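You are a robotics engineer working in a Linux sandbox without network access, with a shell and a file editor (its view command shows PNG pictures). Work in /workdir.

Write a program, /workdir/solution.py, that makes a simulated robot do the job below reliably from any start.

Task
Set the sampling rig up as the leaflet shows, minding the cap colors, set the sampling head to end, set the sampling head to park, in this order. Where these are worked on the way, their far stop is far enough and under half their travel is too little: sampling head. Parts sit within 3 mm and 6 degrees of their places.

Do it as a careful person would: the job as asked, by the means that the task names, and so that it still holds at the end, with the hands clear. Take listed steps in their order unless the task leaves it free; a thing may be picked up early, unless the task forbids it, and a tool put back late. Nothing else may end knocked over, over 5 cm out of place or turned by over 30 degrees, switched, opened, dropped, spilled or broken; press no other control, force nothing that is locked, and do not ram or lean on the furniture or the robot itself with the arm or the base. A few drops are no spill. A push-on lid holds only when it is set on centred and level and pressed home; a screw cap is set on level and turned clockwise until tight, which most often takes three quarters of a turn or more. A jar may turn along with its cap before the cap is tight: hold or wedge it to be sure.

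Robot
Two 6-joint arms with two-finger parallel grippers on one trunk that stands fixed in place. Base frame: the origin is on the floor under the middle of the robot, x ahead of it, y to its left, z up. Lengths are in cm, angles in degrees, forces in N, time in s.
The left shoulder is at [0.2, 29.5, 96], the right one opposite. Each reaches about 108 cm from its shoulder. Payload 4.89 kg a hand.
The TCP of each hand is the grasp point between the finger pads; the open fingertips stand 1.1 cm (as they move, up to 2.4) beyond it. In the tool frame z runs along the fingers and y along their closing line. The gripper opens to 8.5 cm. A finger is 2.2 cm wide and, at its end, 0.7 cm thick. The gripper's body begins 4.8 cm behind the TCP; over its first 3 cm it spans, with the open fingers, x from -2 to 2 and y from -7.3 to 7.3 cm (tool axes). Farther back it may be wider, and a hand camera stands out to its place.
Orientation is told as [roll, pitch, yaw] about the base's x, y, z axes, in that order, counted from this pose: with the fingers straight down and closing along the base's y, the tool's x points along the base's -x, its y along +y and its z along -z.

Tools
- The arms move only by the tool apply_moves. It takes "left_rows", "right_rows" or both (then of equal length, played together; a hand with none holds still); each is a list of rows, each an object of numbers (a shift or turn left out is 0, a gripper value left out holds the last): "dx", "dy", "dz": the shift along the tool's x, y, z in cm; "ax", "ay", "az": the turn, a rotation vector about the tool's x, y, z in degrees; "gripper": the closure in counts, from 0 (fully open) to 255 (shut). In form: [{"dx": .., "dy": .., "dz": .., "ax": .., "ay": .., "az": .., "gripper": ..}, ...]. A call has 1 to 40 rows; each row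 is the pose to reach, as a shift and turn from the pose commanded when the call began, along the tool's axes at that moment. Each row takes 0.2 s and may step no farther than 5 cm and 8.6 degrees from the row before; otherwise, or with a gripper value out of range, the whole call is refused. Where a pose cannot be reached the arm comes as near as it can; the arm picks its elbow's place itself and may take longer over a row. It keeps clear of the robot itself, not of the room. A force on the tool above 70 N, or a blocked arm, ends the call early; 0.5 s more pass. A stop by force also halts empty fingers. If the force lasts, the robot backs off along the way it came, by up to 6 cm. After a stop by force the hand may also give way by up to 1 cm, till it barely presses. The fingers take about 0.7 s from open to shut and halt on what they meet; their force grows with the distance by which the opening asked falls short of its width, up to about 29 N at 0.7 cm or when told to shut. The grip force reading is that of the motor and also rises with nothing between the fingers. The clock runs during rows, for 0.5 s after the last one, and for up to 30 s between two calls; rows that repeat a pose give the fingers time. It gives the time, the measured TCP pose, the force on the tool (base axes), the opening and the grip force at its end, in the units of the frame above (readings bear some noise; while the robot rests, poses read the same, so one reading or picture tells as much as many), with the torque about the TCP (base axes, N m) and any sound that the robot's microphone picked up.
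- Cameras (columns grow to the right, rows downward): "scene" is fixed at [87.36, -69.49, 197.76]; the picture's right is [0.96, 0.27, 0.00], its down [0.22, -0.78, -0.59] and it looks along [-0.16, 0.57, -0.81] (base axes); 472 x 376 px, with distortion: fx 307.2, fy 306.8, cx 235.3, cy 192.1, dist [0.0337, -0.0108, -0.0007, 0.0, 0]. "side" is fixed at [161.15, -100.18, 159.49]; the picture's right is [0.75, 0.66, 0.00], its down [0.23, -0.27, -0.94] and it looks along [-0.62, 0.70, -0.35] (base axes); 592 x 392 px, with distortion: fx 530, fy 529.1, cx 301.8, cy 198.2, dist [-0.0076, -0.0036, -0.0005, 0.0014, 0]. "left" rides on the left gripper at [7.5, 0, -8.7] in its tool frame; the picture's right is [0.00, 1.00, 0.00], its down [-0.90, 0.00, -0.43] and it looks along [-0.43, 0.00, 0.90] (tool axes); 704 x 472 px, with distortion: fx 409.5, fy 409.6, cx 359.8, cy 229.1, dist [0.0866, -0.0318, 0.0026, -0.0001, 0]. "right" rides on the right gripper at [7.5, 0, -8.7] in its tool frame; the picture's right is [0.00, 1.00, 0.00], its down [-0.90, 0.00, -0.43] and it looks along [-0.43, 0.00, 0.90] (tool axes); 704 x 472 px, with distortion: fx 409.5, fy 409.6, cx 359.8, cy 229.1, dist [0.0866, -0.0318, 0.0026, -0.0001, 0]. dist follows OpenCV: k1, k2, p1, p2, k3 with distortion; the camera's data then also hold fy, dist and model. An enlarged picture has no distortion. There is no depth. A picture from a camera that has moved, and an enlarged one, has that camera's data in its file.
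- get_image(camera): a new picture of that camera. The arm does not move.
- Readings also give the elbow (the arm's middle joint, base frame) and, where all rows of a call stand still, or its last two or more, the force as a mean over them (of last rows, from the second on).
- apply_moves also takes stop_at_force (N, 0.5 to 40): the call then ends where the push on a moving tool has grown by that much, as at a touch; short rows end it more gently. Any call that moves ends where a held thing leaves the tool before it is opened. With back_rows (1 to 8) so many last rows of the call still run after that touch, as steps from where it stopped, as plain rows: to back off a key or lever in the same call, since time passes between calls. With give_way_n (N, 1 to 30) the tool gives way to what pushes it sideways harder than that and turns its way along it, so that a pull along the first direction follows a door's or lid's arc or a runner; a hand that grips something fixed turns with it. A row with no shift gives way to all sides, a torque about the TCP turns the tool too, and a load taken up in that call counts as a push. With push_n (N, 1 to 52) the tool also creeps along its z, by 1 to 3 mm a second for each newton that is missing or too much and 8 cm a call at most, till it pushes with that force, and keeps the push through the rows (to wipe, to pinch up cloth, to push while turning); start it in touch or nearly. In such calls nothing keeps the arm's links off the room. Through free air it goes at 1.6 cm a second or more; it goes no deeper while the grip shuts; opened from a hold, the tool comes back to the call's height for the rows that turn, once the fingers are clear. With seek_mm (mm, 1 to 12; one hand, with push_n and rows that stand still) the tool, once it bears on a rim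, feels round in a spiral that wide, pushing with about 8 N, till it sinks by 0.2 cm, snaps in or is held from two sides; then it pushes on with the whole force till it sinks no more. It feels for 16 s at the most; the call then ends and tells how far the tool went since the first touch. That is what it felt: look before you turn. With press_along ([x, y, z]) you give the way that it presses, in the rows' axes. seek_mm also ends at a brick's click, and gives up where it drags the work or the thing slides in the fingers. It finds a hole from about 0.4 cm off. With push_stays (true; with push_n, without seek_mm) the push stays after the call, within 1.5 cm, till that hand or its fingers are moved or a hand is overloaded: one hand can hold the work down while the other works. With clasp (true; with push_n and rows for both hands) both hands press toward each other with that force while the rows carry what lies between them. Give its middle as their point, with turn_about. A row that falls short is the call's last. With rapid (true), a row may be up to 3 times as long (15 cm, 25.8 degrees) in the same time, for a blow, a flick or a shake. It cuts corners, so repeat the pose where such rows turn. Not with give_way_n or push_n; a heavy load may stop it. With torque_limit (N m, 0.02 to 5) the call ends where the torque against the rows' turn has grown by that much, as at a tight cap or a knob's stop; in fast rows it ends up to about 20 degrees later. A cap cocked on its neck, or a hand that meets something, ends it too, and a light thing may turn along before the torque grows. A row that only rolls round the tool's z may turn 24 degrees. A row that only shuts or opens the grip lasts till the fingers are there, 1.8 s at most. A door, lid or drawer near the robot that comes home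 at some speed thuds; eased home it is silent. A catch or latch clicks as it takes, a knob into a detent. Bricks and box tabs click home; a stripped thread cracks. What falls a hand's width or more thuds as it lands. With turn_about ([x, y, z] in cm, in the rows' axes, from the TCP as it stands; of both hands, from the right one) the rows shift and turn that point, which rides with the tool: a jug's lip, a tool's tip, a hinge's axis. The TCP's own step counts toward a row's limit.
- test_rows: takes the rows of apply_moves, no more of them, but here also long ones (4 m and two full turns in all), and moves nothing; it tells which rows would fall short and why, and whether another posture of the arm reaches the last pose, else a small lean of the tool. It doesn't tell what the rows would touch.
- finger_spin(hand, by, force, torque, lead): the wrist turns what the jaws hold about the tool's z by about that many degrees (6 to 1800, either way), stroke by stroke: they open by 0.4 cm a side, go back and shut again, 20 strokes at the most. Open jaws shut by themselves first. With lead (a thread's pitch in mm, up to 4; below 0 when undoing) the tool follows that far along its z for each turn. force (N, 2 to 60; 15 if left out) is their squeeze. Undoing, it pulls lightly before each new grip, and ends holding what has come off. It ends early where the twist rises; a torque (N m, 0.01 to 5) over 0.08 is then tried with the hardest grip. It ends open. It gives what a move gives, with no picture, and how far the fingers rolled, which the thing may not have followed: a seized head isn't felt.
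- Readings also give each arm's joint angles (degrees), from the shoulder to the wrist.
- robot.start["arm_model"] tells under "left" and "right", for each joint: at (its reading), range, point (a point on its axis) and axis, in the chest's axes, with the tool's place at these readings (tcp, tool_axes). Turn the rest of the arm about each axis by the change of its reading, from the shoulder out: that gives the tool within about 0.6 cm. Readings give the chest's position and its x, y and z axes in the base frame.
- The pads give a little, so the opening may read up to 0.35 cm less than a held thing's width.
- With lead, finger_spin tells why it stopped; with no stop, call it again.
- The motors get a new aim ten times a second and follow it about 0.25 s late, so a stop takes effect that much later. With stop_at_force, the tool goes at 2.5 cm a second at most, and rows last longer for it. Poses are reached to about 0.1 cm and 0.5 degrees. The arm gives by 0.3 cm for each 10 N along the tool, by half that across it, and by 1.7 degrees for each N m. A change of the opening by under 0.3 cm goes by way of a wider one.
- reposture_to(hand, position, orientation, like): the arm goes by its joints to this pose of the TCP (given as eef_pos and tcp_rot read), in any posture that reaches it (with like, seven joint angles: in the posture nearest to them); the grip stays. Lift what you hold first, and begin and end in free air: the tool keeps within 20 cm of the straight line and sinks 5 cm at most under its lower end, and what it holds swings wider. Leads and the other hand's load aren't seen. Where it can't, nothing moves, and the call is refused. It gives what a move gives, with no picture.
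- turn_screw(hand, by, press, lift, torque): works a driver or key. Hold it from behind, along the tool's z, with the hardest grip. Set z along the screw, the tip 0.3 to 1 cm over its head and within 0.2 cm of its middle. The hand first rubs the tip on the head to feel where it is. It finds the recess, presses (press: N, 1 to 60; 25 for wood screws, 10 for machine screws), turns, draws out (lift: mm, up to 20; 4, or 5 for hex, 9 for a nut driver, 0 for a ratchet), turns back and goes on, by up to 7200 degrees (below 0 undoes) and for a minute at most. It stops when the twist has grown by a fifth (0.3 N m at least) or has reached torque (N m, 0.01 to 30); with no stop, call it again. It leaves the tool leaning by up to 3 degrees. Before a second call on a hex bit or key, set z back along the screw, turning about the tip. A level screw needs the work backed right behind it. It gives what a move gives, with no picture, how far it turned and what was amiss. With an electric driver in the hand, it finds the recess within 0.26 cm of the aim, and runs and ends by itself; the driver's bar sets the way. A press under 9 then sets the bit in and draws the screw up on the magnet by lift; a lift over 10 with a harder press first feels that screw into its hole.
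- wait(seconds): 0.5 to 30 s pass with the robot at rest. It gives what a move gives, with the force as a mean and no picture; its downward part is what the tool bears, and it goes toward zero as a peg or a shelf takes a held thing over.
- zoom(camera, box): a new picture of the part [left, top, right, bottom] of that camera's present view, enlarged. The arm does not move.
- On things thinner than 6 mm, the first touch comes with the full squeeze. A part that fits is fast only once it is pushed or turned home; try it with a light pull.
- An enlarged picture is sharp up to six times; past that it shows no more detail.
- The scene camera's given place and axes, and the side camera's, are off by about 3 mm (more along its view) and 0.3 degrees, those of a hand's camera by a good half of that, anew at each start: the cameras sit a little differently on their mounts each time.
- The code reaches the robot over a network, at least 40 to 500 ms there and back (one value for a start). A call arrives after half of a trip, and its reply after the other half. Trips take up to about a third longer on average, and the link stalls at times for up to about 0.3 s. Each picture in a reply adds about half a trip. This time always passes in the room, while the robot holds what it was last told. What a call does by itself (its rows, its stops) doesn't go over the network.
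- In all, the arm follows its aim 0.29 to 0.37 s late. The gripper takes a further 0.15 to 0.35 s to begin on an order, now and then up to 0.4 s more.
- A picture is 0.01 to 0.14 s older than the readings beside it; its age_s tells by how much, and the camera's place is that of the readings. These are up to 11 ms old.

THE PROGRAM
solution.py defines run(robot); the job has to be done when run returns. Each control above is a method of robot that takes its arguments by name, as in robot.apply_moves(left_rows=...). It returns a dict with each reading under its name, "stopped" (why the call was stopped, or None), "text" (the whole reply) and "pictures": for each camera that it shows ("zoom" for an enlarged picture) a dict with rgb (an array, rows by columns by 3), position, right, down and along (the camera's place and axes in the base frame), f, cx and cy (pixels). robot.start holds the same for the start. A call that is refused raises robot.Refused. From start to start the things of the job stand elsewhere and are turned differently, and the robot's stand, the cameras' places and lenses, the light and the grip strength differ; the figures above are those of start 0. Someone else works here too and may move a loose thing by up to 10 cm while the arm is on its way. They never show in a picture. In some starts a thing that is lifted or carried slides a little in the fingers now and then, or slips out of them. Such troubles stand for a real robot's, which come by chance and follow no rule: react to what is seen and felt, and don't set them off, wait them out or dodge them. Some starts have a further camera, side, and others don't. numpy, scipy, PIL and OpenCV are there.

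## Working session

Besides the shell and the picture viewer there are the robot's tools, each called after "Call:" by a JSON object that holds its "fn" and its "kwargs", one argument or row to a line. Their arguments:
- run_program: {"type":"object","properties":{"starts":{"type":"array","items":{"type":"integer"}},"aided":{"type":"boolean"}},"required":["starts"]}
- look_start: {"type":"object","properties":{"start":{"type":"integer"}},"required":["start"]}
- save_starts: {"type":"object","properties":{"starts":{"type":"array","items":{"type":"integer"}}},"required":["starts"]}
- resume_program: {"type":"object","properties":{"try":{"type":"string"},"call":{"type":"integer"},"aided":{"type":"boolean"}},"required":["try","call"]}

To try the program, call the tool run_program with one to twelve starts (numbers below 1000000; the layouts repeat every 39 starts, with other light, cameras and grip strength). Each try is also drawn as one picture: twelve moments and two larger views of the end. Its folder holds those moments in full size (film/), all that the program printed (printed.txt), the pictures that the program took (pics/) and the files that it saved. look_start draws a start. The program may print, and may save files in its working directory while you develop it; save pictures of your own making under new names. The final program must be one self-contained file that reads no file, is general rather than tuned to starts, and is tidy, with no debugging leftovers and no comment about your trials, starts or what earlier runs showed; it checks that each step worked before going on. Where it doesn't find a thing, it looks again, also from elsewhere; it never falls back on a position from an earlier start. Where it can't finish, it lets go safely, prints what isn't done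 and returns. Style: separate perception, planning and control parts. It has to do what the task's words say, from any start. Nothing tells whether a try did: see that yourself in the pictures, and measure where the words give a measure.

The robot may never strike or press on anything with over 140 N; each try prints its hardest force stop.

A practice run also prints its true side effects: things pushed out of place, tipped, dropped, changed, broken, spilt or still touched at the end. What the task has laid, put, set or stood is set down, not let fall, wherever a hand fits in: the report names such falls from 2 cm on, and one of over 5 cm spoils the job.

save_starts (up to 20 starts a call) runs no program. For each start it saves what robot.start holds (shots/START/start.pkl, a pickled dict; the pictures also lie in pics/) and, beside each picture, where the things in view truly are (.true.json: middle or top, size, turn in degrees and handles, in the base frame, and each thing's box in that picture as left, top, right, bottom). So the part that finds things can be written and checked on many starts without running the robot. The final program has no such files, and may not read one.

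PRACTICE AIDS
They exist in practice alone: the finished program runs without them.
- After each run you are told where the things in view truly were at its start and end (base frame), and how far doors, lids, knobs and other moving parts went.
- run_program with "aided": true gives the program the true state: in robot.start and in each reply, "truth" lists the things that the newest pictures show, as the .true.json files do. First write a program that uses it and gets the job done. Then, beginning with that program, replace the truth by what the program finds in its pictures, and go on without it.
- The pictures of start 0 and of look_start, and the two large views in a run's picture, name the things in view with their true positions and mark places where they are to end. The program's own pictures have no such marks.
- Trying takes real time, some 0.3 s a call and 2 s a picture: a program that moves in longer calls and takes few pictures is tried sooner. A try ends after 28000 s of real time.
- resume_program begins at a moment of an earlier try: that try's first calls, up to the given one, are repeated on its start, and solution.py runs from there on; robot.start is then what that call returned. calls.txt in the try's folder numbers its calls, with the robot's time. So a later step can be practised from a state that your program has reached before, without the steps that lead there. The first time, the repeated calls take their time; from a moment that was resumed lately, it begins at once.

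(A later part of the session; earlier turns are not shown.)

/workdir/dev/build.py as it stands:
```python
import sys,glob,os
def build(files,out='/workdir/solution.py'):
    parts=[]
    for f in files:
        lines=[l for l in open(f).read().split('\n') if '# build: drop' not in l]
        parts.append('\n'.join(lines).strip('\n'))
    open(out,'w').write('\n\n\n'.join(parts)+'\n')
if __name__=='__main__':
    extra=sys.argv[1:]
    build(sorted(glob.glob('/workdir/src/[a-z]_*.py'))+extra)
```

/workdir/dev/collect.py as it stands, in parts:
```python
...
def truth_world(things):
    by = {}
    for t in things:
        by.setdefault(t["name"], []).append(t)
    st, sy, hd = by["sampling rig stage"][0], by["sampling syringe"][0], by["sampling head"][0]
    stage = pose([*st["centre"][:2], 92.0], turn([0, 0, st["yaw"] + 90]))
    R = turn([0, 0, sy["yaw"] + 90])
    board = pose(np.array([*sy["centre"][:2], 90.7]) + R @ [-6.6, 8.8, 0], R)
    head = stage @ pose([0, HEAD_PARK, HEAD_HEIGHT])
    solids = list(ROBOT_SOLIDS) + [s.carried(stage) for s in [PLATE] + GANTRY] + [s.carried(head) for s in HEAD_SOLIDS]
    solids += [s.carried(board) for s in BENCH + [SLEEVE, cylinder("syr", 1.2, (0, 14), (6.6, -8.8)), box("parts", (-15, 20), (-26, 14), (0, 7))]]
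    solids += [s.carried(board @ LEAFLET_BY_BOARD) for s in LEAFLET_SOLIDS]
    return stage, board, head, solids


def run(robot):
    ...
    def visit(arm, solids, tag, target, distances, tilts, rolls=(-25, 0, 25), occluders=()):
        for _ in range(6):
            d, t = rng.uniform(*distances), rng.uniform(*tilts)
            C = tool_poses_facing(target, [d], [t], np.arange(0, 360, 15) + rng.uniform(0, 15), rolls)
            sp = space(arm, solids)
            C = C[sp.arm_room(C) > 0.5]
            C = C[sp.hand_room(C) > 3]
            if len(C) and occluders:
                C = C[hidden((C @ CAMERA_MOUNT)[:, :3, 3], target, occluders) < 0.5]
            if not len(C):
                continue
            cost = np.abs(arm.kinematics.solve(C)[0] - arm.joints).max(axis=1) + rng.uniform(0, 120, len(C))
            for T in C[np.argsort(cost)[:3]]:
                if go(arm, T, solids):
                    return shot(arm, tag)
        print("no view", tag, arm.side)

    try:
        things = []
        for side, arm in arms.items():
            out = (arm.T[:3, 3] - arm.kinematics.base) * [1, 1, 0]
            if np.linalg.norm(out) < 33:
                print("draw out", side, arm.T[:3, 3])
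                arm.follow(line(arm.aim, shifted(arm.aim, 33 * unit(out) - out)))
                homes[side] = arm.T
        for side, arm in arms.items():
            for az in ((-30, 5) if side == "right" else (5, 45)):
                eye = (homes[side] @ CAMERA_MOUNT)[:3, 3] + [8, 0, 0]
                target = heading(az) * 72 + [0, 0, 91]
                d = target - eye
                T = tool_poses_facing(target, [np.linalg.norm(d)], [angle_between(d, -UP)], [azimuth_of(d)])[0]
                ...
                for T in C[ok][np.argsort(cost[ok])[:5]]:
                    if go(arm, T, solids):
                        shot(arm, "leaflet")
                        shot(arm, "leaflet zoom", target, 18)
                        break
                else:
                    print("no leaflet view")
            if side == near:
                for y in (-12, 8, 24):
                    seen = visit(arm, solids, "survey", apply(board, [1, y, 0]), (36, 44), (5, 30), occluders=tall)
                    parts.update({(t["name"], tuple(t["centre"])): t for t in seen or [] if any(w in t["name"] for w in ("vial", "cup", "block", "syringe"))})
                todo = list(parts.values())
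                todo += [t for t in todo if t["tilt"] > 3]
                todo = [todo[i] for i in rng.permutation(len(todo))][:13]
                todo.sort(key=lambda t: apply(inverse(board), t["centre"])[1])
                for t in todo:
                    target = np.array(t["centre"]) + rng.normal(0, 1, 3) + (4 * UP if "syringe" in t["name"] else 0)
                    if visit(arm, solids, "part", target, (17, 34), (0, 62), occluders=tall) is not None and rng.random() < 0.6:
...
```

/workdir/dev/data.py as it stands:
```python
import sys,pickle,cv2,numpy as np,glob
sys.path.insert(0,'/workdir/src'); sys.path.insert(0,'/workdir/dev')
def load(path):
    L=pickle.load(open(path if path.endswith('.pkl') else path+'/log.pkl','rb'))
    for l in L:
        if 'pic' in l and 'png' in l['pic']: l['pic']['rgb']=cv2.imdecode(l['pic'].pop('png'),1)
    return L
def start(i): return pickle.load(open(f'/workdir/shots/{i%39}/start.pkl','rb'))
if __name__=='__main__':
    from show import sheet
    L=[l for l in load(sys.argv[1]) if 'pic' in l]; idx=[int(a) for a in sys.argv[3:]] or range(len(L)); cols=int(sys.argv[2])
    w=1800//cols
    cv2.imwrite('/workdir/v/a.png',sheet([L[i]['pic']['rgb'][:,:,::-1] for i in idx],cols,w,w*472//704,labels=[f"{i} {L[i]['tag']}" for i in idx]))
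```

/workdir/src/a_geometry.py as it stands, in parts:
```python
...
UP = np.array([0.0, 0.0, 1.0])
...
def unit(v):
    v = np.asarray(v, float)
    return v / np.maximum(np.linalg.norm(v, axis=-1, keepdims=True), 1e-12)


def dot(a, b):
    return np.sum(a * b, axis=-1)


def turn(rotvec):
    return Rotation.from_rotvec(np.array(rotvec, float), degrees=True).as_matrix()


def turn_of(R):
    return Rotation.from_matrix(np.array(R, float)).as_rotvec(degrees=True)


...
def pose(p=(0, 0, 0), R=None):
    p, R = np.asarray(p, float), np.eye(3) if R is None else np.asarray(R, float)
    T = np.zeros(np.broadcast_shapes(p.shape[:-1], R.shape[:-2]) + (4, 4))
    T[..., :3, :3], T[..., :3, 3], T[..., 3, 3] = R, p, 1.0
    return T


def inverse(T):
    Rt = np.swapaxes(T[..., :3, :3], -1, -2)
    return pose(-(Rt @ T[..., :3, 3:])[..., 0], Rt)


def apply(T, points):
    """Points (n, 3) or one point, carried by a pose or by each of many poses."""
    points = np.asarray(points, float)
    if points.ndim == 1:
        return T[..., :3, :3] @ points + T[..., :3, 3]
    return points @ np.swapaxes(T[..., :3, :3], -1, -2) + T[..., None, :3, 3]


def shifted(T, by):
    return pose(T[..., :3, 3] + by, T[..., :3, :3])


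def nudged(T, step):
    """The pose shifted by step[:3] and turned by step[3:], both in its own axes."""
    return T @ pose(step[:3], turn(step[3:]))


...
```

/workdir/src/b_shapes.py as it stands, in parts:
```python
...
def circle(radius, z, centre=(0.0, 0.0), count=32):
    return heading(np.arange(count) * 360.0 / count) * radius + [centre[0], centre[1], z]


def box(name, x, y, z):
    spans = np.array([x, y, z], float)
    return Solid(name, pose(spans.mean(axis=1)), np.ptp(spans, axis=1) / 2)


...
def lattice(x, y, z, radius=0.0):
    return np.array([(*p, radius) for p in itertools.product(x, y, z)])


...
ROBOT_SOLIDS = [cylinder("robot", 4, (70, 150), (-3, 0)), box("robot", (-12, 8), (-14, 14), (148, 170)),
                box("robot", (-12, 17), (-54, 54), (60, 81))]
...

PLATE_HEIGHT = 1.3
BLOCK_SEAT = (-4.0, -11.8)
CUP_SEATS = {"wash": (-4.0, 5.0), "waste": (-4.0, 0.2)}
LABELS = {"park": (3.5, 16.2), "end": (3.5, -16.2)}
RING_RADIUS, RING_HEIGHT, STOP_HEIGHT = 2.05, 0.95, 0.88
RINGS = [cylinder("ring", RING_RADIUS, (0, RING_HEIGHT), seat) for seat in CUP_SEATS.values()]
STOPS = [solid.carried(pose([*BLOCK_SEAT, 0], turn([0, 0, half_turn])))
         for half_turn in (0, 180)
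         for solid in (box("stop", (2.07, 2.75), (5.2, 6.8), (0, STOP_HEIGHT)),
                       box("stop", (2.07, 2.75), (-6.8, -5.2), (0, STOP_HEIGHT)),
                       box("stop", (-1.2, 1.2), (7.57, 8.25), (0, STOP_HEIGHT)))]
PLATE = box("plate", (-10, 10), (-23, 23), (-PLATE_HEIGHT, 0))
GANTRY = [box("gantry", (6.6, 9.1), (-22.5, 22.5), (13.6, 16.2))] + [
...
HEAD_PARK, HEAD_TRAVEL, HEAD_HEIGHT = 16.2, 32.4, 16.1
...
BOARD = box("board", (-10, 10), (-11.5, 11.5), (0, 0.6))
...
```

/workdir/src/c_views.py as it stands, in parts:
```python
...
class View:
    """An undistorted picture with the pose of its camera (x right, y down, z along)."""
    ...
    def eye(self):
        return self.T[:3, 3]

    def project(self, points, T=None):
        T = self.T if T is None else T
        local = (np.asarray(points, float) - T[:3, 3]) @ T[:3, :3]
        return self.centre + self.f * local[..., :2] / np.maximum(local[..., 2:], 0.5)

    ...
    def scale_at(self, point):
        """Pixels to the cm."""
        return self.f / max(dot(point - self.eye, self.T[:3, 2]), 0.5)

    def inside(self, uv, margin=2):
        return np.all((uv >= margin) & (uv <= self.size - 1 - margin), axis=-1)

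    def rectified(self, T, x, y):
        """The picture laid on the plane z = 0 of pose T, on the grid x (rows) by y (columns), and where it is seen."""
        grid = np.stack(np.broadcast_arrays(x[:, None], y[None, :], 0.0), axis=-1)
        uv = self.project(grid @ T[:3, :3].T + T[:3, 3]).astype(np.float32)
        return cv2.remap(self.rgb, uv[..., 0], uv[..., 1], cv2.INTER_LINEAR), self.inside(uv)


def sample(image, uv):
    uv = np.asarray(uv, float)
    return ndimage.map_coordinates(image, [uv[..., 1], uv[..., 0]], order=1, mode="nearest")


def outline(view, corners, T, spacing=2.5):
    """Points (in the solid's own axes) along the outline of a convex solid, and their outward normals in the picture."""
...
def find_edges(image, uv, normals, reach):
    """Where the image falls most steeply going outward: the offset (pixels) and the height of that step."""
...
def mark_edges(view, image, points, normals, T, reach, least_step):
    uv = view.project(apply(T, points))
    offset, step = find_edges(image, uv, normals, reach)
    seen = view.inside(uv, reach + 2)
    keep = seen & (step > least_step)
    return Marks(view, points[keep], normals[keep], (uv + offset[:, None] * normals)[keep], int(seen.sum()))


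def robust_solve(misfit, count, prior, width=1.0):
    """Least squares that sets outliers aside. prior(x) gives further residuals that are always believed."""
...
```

View /workdir/v/a.png

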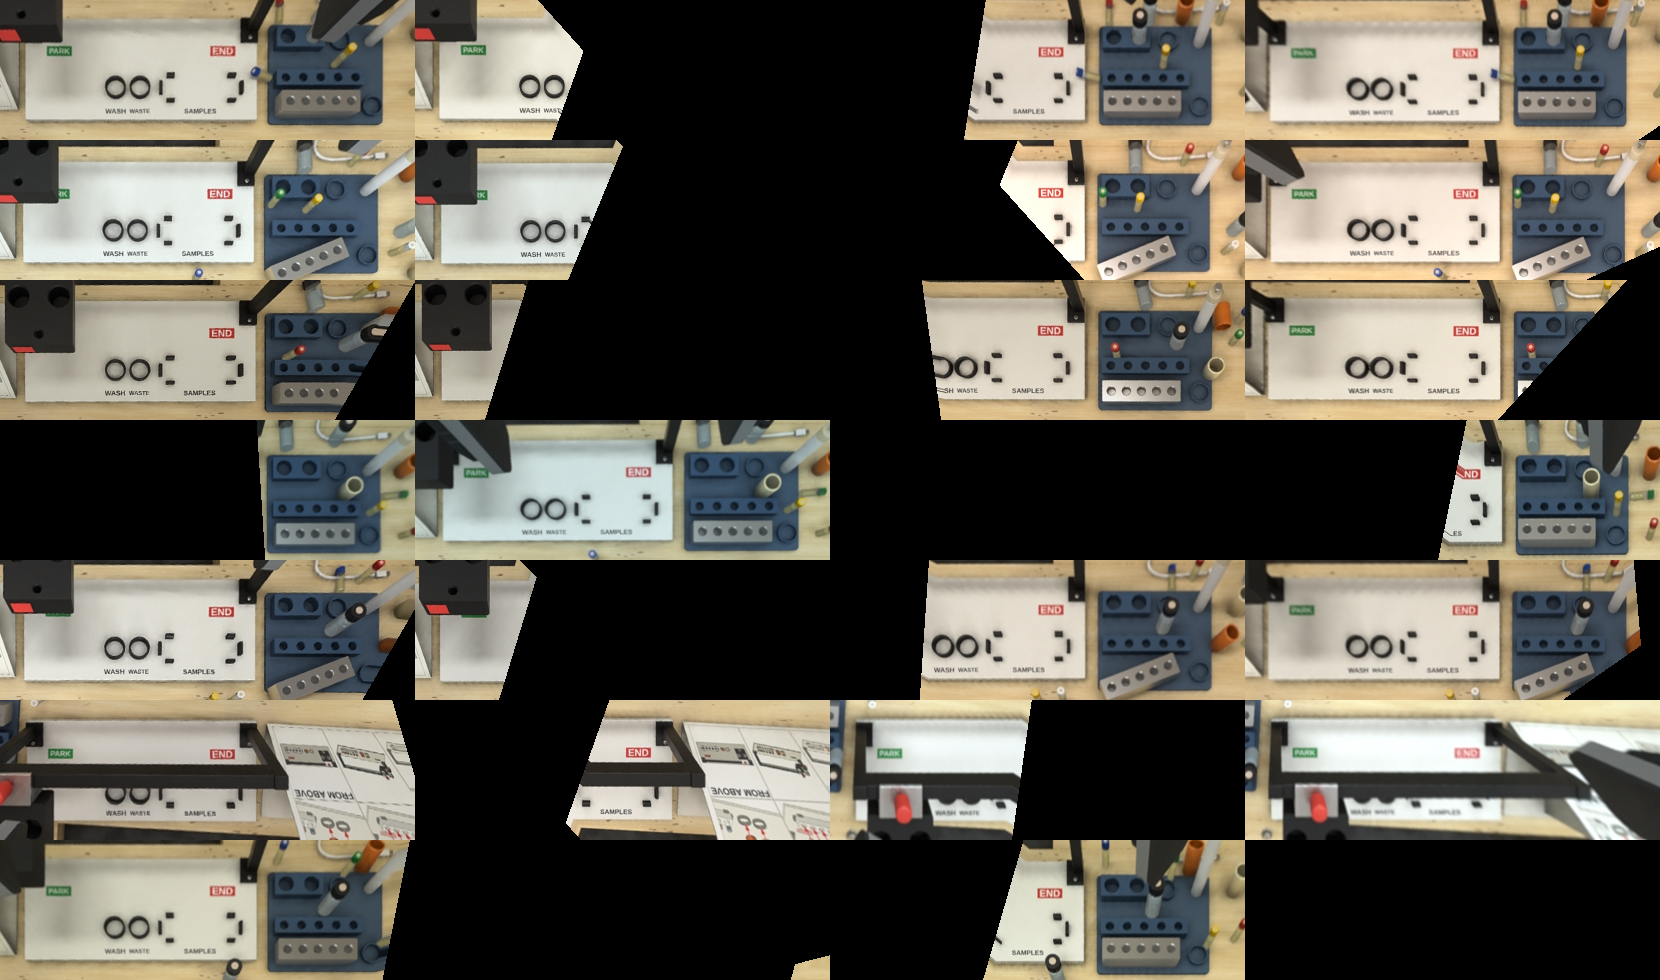

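```bash
cd /workdir; cat > dev/fitstage.py <<'E'
import sys; sys.path[:0]=['/workdir/src','/workdir/dev']
from data import *
from collect import *
np.set_printoptions(precision=3,suppress=True,linewidth=170)
P0=dict(z=0.,ex=3.5,ey=-16.2,px=3.5,py=16.2,lw=1.,ll=2.5,rx=-4,r1=5.,r2=.2,ro=2.05,rh=.95,bx=-4,by=-11.8,si=2.07,so=2.75,sh=.88,sc=.24,sy=6.,sl=.8,ei=7.57,eo=8.25,el=1.2)
names=list(P0)
def shapes(P):
    g=type('G',(),P); o=[]
    for x,y in ((g.ex,g.ey),(g.px,g.py)): o.append(np.array([(x+a*g.lw,y+b*g.ll,0) for a in (1,-1) for b in (1,-1)]))
    for r in (g.r1,g.r2): o.append(np.vstack([circle(g.ro,0,(g.rx,r)),circle(g.ro,g.rh,(g.rx,r))]))
    for s in(1,-1):
        for t in (1,-1):
            prof=[(g.si,0),(g.si,g.sh-g.sc),(g.si+g.sc,g.sh),(g.so,g.sh),(g.so,0)]
            o.append(np.array([(g.bx+s*a,g.by+t*g.sy+u*g.sl,z) for a,z in prof for u in(1,-1)]))
        prof=[(g.ei,0),(g.ei,g.sh-g.sc),(g.ei+g.sc,g.sh),(g.eo,g.sh),(g.eo,0)]
        o.append(np.array([(g.bx+u*g.el,g.by+s*a,z) for a,z in prof for u in(1,-1)]))
    return [a+[0,0,g.z] for a in o]
def samples(view,C):
    uv=view.project(C); h=cv2.convexHull(uv.astype('f4'),clockwise=False,returnPoints=False)[:,0]; I=[]
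    for a,b in zip(h,np.roll(h,-1)):
        d=uv[b]-uv[a]; n=max(1,int(np.linalg.norm(d)/3))
        for t in (np.arange(n)+.5)/n: I.append((a,b,t,*unit(d[::-1]*[1,-1])))
    I=np.array(I); return I[:,0].astype(int),I[:,1].astype(int),I[:,2:3],I[:,3:]
out=[]
for r in sorted(glob.glob('runs/00[78]_*')):
    L=load(r)
    if len(L)<10 or '53' in r: continue
    stage,board,head,solids=truth_world([t for l in L for t in l['truth']])
    views=[View(l['pic'],l['side']) for l in L if l['tag'] in('stage','head','survey')]
    P=dict(P0); x0=np.array([P[k] for k in names]); m=np.zeros(13); n=len(names)
    for it,reach in enumerate((.35,.2,.15,.12)):
        S=[apply(stage,a) for a in shapes(P)]; obs=[]
        cam=lambda v,m: nudged(v.reported,m[:6] if v.camera=='left' else m[6:12])
        for vi,v in enumerate(views):
            v.T=cam(v,m); img=-v.rgb.min(2).astype('f4')/255
            for k,C in enumerate(S):
                if not v.inside(v.project(C),8).all(): continue
                a,b,t,nn=samples(v,C); uv=v.project(C[a]*(1-t)+C[b]*t); rr=max(2,reach*v.scale_at(C[0]))
                off,st=find_edges(img,uv,nn,rr); ok=v.inside(uv,8)&(st>.15)
                if ok.mean()>.6: obs.append((vi,k,a[ok],b[ok],t[ok],nn[ok],(uv+off[:,None]*nn)[ok]))
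        x=np.r_[[P[k] for k in names],m]
        def res(d):
            y=x+d; S=[apply(stage,a) for a in shapes(dict(zip(names,y)))]; Ts=[cam(v,y[n:]) for v in views]
            return np.concatenate([dot(views[vi].project(S[k][a]*(1-t)+S[k][b]*t,Ts[vi])-f,nn)+y[-1] for vi,k,a,b,t,nn,f in obs])
        d,H=robust_solve(res,len(x),lambda d:np.r_[((x+d)[:n]-x0)*1,(x+d)[n:]*10],.7)
        y=x+d; P=dict(zip(names,y)); m=y[n:]; e=res(d)
    print(r,np.median(abs(e)).round(2),len(e),m,flush=True); out.append(y[:n])
out=np.array(out)
print({k:(round(float(a),3),round(float(b),3)) for k,a,b in zip(names,out.mean(0),out.std(0))})
E
time python3 dev/fitstage.py
```

```text
runs/007_start46 0.23 2898 [ 0.082 -0.085  0.255  0.206  0.244  0.016 -0.334 -0.019 -0.152 -0.029  0.128 -0.015 -0.151]
runs/008_start40 0.15 3043 [-0.033  0.127  0.306 -0.026 -0.178 -0.053 -0.02   0.112 -0.192 -0.08  -0.139 -0.015 -0.092]
runs/008_start41 0.26 2888 [ 0.227  0.029  0.227 -0.213 -0.239 -0.064  0.069  0.16   0.226  0.259  0.07  -0.095 -0.024]
runs/008_start43 0.16 2327 [ 0.082  0.077  0.157  0.135  0.327  0.258  0.039  0.168 -0.064 -0.025  0.04   0.121 -0.231]
runs/008_start47 0.33 2652 [-0.021 -0.05   0.159  0.114 -0.08  -0.264 -0.211 -0.284  0.095  0.008  0.073 -0.1   -0.013]
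runs/008_start58 0.15 2283 [ 0.155 -0.05   0.407  0.003 -0.068  0.01  -0.217  0.156 -0.009 -0.086 -0.053  0.054 -0.107]
{'z': (0.134, 0.031), 'ex': (3.558, 0.045), 'ey': (-16.197, 0.021), 'px': (3.537, 0.077), 'py': (16.205, 0.037), 'lw': (0.992, 0.005), 'll': (2.491, 0.003), 'rx': (-3.957, 0.046), 'r1': (5.017, 0.025), 'r2': (0.212, 0.026), 'ro': (2.046, 0.006), 'rh': (0.924, 0.019), 'bx': (-3.952, 0.039), 'by': (-11.797, 0.019), 'si': (2.064, 0.004), 'so': (2.747, 0.003), 'sh': (0.874, 0.007), 'sc': (0.26, 0.019), 'sy': (6.001, 0.007), 'sl': (0.794, 0.005), 'ei': (7.566, 0.01), 'eo': (8.25, 0.008), 'el': (1.193, 0.003)}
real	0m57.648s
user	1m12.403s
sys	0m0.403s
```

```bash
cd /workdir; python3 - <<'E'
p='src/b_shapes.py'; s=open(p).read()
s=s.replace("PLATE_HEIGHT = 1.3\n","BENCH_HEIGHT, PLATE_HEIGHT = 90.7, 1.4\n")
s=s.replace("RING_RADIUS, RING_HEIGHT, STOP_HEIGHT = 2.05, 0.95, 0.88","RING_RADIUS, RING_HEIGHT, STOP_HEIGHT = 2.05, 0.92, 0.88")
s=s.replace('PLATE = box("plate"','LABEL_HALF = (1.0, 2.5)\nPLATE = box("plate"')
open(p,'w').write(s)
E
cat > src/d_rig.py <<'E'
from c_views import *  # build: drop

# =====================================================================================
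# Perception: the stage, its head, the parts board and the leaflet
# =====================================================================================

MAP_STEP = 0.25
MAP_X, MAP_Y = np.arange(10, 115, MAP_STEP), np.arange(-95, 115, MAP_STEP)


def tints(rgb):
    """How red, green and blue each pixel is, whatever its brightness."""
    r, g, b = np.moveaxis(rgb.astype(np.float32), -1, 0)
    total = r + g + b + 30
    return (r - np.maximum(g, b)) / total, (g - np.maximum(r, b)) / total, (b - r) / total


def on_map(layer, points):
    return sample(layer, (points[..., 1::-1] - [MAP_Y[0], MAP_X[0]]) / MAP_STEP)


def map_peaks(layer, count, apart, least):
    peaks = np.argwhere((layer == ndimage.maximum_filter(layer, int(apart / MAP_STEP))) & (layer > least))
    peaks = peaks[np.argsort(-layer[tuple(peaks.T)])[:count]]
    return np.column_stack([MAP_X[peaks[:, 0]], MAP_Y[peaks[:, 1]], np.zeros(len(peaks))])


def level_step(T, step):
    """The pose shifted by step[:3] and turned about the vertical by step[3]."""
    return nudged(T, [*step[:3], 0, 0, step[3]])


def stage_features():
    """The corners of each dark thing on the white plate. The stops are bevelled toward the block."""
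    labels = [np.array([(x + a * LABEL_HALF[0], y + b * LABEL_HALF[1], 0) for a in (-1, 1) for b in (-1, 1)])
              for x, y in LABELS.values()]
    stops = []
    for stop in STOPS:
        corners = stop.corners()
        thin = int(np.argmin(stop.half[:2]))
        outward = np.eye(3)[thin] * np.sign(stop.T[thin, 3] - BLOCK_SEAT[thin])
        bevelled = (dot(corners - stop.T[:3, 3], outward) < 0) & (corners[:, 2] > 0.1)
        stops.append(np.vstack([corners[~bevelled], corners[bevelled] + 0.25 * outward, corners[bevelled] - 0.25 * UP]))
    return labels + [ring.corners() for ring in RINGS] + stops


def stage_maps(views):
    """Plan views of the bench: the best evidence from any picture for red, green, dark marks and bare white."""
    maps = np.zeros((4, len(MAP_X), len(MAP_Y)), np.float32)
    for view in views:
        plan, seen = view.rectified(pose((BENCH_HEIGHT + PLATE_HEIGHT) * UP), MAP_X, MAP_Y)
        red, green, blue = tints(cv2.GaussianBlur(plan, (0, 0), 2.0))
        light = plan.min(axis=-1).astype(np.float32)
        ground = cv2.morphologyEx(light, cv2.MORPH_CLOSE, np.ones((9, 9)))
        white = np.clip(ground / np.percentile(light[seen], 97) * 3 - 1.2, 0, 1) if seen.any() else 0 * light
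        dark = 1 - light / (ground + 1)
        bare = white * np.clip(1 - 5 * cv2.blur(dark, (5, 5)), 0, 1) * np.clip(2 - np.abs(blue) / 0.06, 0, 1)
        maps = np.maximum(maps, seen * np.clip([red / 0.2, green / 0.08, 1.6 * dark * white, bare], 0, 1.5))
    return maps


def find_stage(views):
    """The stage's pose, guessed from its labels, rings and stops and then fitted; None if it is not seen."""
    red, green, dark, bare = stage_maps(views)
    marks = np.vstack([circle(1.85, 0, seat, 12) for seat in CUP_SEATS.values()] + [[s.T[:3, 3]] * 3 for s in STOPS])
    blank = np.vstack([lattice([-0.2, 6.5], np.arange(-20, 21, 4.0), [0]), lattice([-4], [-16, -12, -8, 10, 14, 18], [0])])
    turns = turn(np.arange(0, 360, 1.0)[:, None] * UP)
    guesses = []
    for label, layer in (("end", red), ("park", green)):
        for spot in map_peaks(cv2.GaussianBlur(layer, (0, 0), 3.0), 40, 3.0, 0.3):
            T = pose(spot - turns @ [*LABELS[label], 0] + (BENCH_HEIGHT + PLATE_HEIGHT) * UP, turns)
            score = 2 * on_map(dark, apply(T, marks)).mean(axis=-1) + 2 * on_map(bare, apply(T, blank[:, :3])).mean(axis=-1)
            for name, tint in (("end", red), ("park", green)):
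                spots = apply(T, np.array([[*LABELS[name], 0]]) + np.outer([-1.6, 0, 1.6, -4.5, 4.5], [0, 1, 0]))
                values = np.minimum(on_map(tint, spots), 1)
                score += values[:, :3].mean(axis=-1) - 0.5 * values[:, 3:].mean(axis=-1)
            guesses.append((score.max(), T[np.argmax(score)]))
    fits = [fit_stage(views, T, (1.0, 0.6, 0.35)) for _, T in sorted(guesses, key=lambda g: -g[0])[:3]]
    best = max(fits, key=lambda fit: fit.features, default=None)
    return best.T if best and best.features >= 6 else None


@dataclass
class StageFit:
    T: np.ndarray
    features: int
    mounts: dict


def fit_stage(views, T, reaches, mounts=None):
    """Fits the stage to the edges of its features. With mounts, the hand cameras' mounting errors are fitted too."""
    features, sides = stage_features(), list(mounts or {})
    images = [-view.rgb.min(axis=-1).astype(np.float32) / np.percentile(view.rgb, 90) for view in views]
    errors = np.array([mounts[side] for side in sides]).reshape(-1, 6)

    def cameras(change):
        offsets = {side: nudged(np.eye(4), error) for side, error in zip(sides, errors + change.reshape(-1, 6))}
        return {id(view): view.reported @ offsets[view.camera] if view.camera in offsets else view.T for view in views}

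    def misfit(x):
        moved, placed = level_step(T, x), cameras(x[5:])
        return np.concatenate([m.misfit(moved, placed[id(m.view)]) for m in marks]) + x[4]

    def prior(x):
        height = T[2, 3] + x[2] - BENCH_HEIGHT - PLATE_HEIGHT
        return np.concatenate([x[:5] * [0.5, 0.5, 0.5, 0.5, 10], [5 * height], 20 * (errors.ravel() + x[5:])])

    for reach in reaches:
        marks = []
        for view, image in zip(views, images):
            for corners in features:
                if view.inside(view.project(apply(T, corners)), 6).all():
                    pixels = max(2.0, reach * view.scale_at(apply(T, corners[0])))
                    found = mark_edges(view, image, *outline(view, corners, T, 3.0), T, pixels, 0.2)
                    if len(found.points) > 0.6 * found.sought:
                        marks.append(found)
        if not marks:
            return StageFit(T, 0, mounts)
        x, _ = robust_solve(misfit, 5 + errors.size, prior, max(0.7, 2 * reach))
        placed = cameras(x[5:])
        for view in views:
            view.T = placed[id(view)]
        T, errors = level_step(T, x), errors + x[5:].reshape(-1, 6)
    matched = sum(np.sum(np.abs(m.misfit(T)) < 1.0) > 0.6 * m.sought for m in marks)
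    return StageFit(T, int(matched), dict(zip(sides, errors)))


def find_board(views, stage):
    """The pose of the blue parts board; None if it is not seen."""
    total, count = np.zeros((2, len(MAP_X), len(MAP_Y)), np.float32)
    for view in views:
        plan, seen = view.rectified(pose((BENCH_HEIGHT + 0.6) * UP), MAP_X, MAP_Y)
        total += seen * np.clip(tints(plan)[2] / 0.1, -1, 1)
        count += seen
    blue = cv2.GaussianBlur(total / np.maximum(count, 1), (0, 0), 2.0)
    rim = [outline_of_box(BOARD.half[:2] + grow) for grow in (-1.0, 1.0)]
    guesses = []
    for spot in map_peaks(cv2.blur(blue, (72, 72)), 6, 12.0, 0.1):
        shifts = lattice(*[np.arange(-6, 6.1, 0.5)] * 2, [BENCH_HEIGHT])[:, :3]
        T = pose(spot + shifts[:, None], turn(np.arange(0, 180, 2.0)[:, None] * UP)).reshape(-1, 4, 4)
        score = on_map(blue, apply(T, rim[0])).mean(axis=-1) - on_map(blue, apply(T, rim[1])).mean(axis=-1)
        guesses.append((score.max(), T[np.argmax(score)]))
    score, T = max(guesses, key=lambda g: g[0], default=(0, None))
    if score < 0.7:
        return None
    if apply(inverse(T), stage[:3, 3])[1] < 0:
        T = level_step(T, [0, 0, 0, 180])
    return fit_board(views, shifted(T, (stage[2, 3] - PLATE_HEIGHT - T[2, 3]) * UP), (0.9, 0.5, 0.3))


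def outline_of_box(half, count=8):
    along = np.linspace(-0.9, 0.9, count)
    return np.array([(*(np.array(p) * half), 0) for s in (-1, 1) for t in along for p in ((s, t), (t, s))])


def fit_board(views, T, reaches):
    images = [tints(view.rgb)[2] for view in views]
    for reach in reaches:
        marks = [mark_edges(view, image, *outline(view, BOARD.corners(), T, 4.0), T,
                            max(2.0, reach * view.scale_at(T[:3, 3])), 0.12) for view, image in zip(views, images)]
        x, _ = robust_solve(lambda x: np.concatenate([m.misfit(level_step(T, [*x[:2], 0, x[2]])) for m in marks]),
                            3, lambda x: x)
        T = level_step(T, [*x[:2], 0, x[2]])
    return T
E
cat > dev/t3.py <<'E'
import sys,time; sys.path[:0]=['/workdir/src','/workdir/dev']
from data import *
from collect import truth_world
from d_rig import *
np.set_printoptions(precision=2,suppress=True,linewidth=170)
def err(T,G):
    E=inverse(G)@T; return np.r_[T[:3,3]-G[:3,3],turn_of(E[:3,:3])[2]]
for r in sys.argv[1:]:
    L=load(r)
    if len(L)<10: continue
    stage,board,head,solids=truth_world([t for l in L for t in l['truth']])
    t0=time.time()
    V=[View(l['pic'],l['side']) for l in L if l['tag']=='overview']
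    T=find_stage(V); t1=time.time()
    B=find_board(V,T); t2=time.time()
    W=[View(l['pic'],l['side']) for l in L if l['tag']=='stage']
    f=fit_stage(V+W,T,(.6,.3,.15,.1),{'left':np.zeros(6),'right':np.zeros(6)}); t3=time.time()
    A=[View(l['pic'],l['side']) for l in L if l['tag'] in('stage','head','survey','overview','part')]
    g=fit_stage(A,T,(.6,.3,.15,.1),{'left':np.zeros(6),'right':np.zeros(6)})
    print(r[5:],err(T,stage),err(B,board),'|',err(f.T,stage),f.features,err(g.T,stage),f.mounts['right'],g.mounts['right']-f.mounts['right'],np.diff([t0,t1,t2,t3]).round(1),flush=True)
E
python3 dev/t3.py runs/00[78]_*
```

```text
007_start46 [ 0.03 -0.07  0.45 -0.5 ] [-0.01 -0.01  0.35 -0.12] | [0.01 0.02 0.07 0.03] 98 [0.01 0.01 0.1  0.03] [-0.32  0.02 -0.13  0.01  0.09 -0.05] [-0.   -0.01 -0.04 -0.04  0.01  0.01] [1.7 1.  3.5]
008_start40 [-0.11  0.18 -0.18  0.1 ] [-0.12  0.12 -0.28  0.34] | [-0.04 -0.01  0.15  0.06] 100 [-0.03 -0.02  0.14  0.02] [ 0.    0.13 -0.23 -0.08 -0.15 -0.06] [ 0.    0.    0.    0.02 -0.02  0.02] [1.5 3.4 2.6]
008_start41 [ 0.23  0.05  0.38 -0.14] [-0.06 -0.1   0.28 -0.1 ] | [0.12 0.01 0.11 0.01] 89 [0.09 0.01 0.13 0.08] [ 0.08  0.13  0.25  0.24  0.   -0.13] [-0.    0.04 -0.01  0.05  0.01 -0.05] [1.3 1.4 2.6]
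008_start43 [ 0.29 -0.25  0.08  0.19] [ 0.05 -0.18 -0.02  0.4 ] | [-0.    0.01  0.17  0.11] 66 [ 0.06  0.02  0.11 -0.03] [ 0.03  0.17 -0.1  -0.04  0.11  0.03] [-0.01 -0.04  0.05 -0.01 -0.07  0.07] [1.5 3.5 1.8]
008_start47 [ 0.31  0.12  0.28 -0.01] [0.12 0.04 0.18 0.08] | [-0.02  0.02  0.23  0.05] 95 [0.03 0.   0.15 0.13] [-0.2  -0.24  0.07  0.09  0.11 -0.01] [-0.04 -0.01  0.09 -0.03 -0.03 -0.03] [1.3 0.9 2.4]
008_start53 [ 0.04  0.19 -0.05  0.21] [ 0.16  0.22 -0.15  0.37] | [-0.03  0.03  0.16 -0.12] 84 [-0.01  0.01  0.15 -0.09] [-0.09  0.23 -0.11  0.13 -0.06  0.  ] [-0.   -0.02 -0.01  0.02  0.03 -0.05] [1.2 1.2 2.1]
008_start58 [ 0.12 -0.04  0.41 -0.12] [ 0.01 -0.04  0.31  0.29] | [ 0.04  0.11  0.17 -0.08] 63 [ 0.04  0.11  0.16 -0.03] [-0.24  0.17 -0.02 -0.09  0.01  0.11] [-0.02 -0.01  0.01 -0.01  0.02 -0.02] [1.1 0.7 1.6]
```

```bash
cd /workdir; python3 - <<'E'
p='dev/collect.py'; s=open(p).read()
s=s.replace('''                for y in (-12, 8, 24):
                    seen = visit(arm, solids, "survey", apply(board, [1, y, 0]), (36, 44), (5, 30), occluders=tall)''','''                for y, tilt in ((-9, (0, 12)), (-9, (25, 35)), (14, (0, 15)), (14, (25, 35))):
                    seen = visit(arm, solids, "survey", apply(board, [1, y, 0]), (34, 42), tilt, occluders=tall)''')
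s=s.replace('print("no view", tag, arm.side)','pass').replace('print("draw out", side, arm.T[:3, 3])','pass').replace("92.0], turn","92.1], turn")
s=s.replace('solids = list(ROBOT_SOLIDS)','solids = list(ROBOT_SOLIDS)').replace("[0, HEAD_PARK, HEAD_HEIGHT]","[0, HEAD_PARK, 16.0]")
open(p,'w').write(s)
from glob import glob
E
python3 - <<'E'
import sys; sys.path.insert(0,'/workdir/dev')
from build import build
build(['/workdir/src/'+f for f in 'a_geometry.py b_shapes.py c_views.py f_routes.py h_arm.py'.split()]+['/workdir/dev/collect.py'])
E
```

```text
(no output)
```

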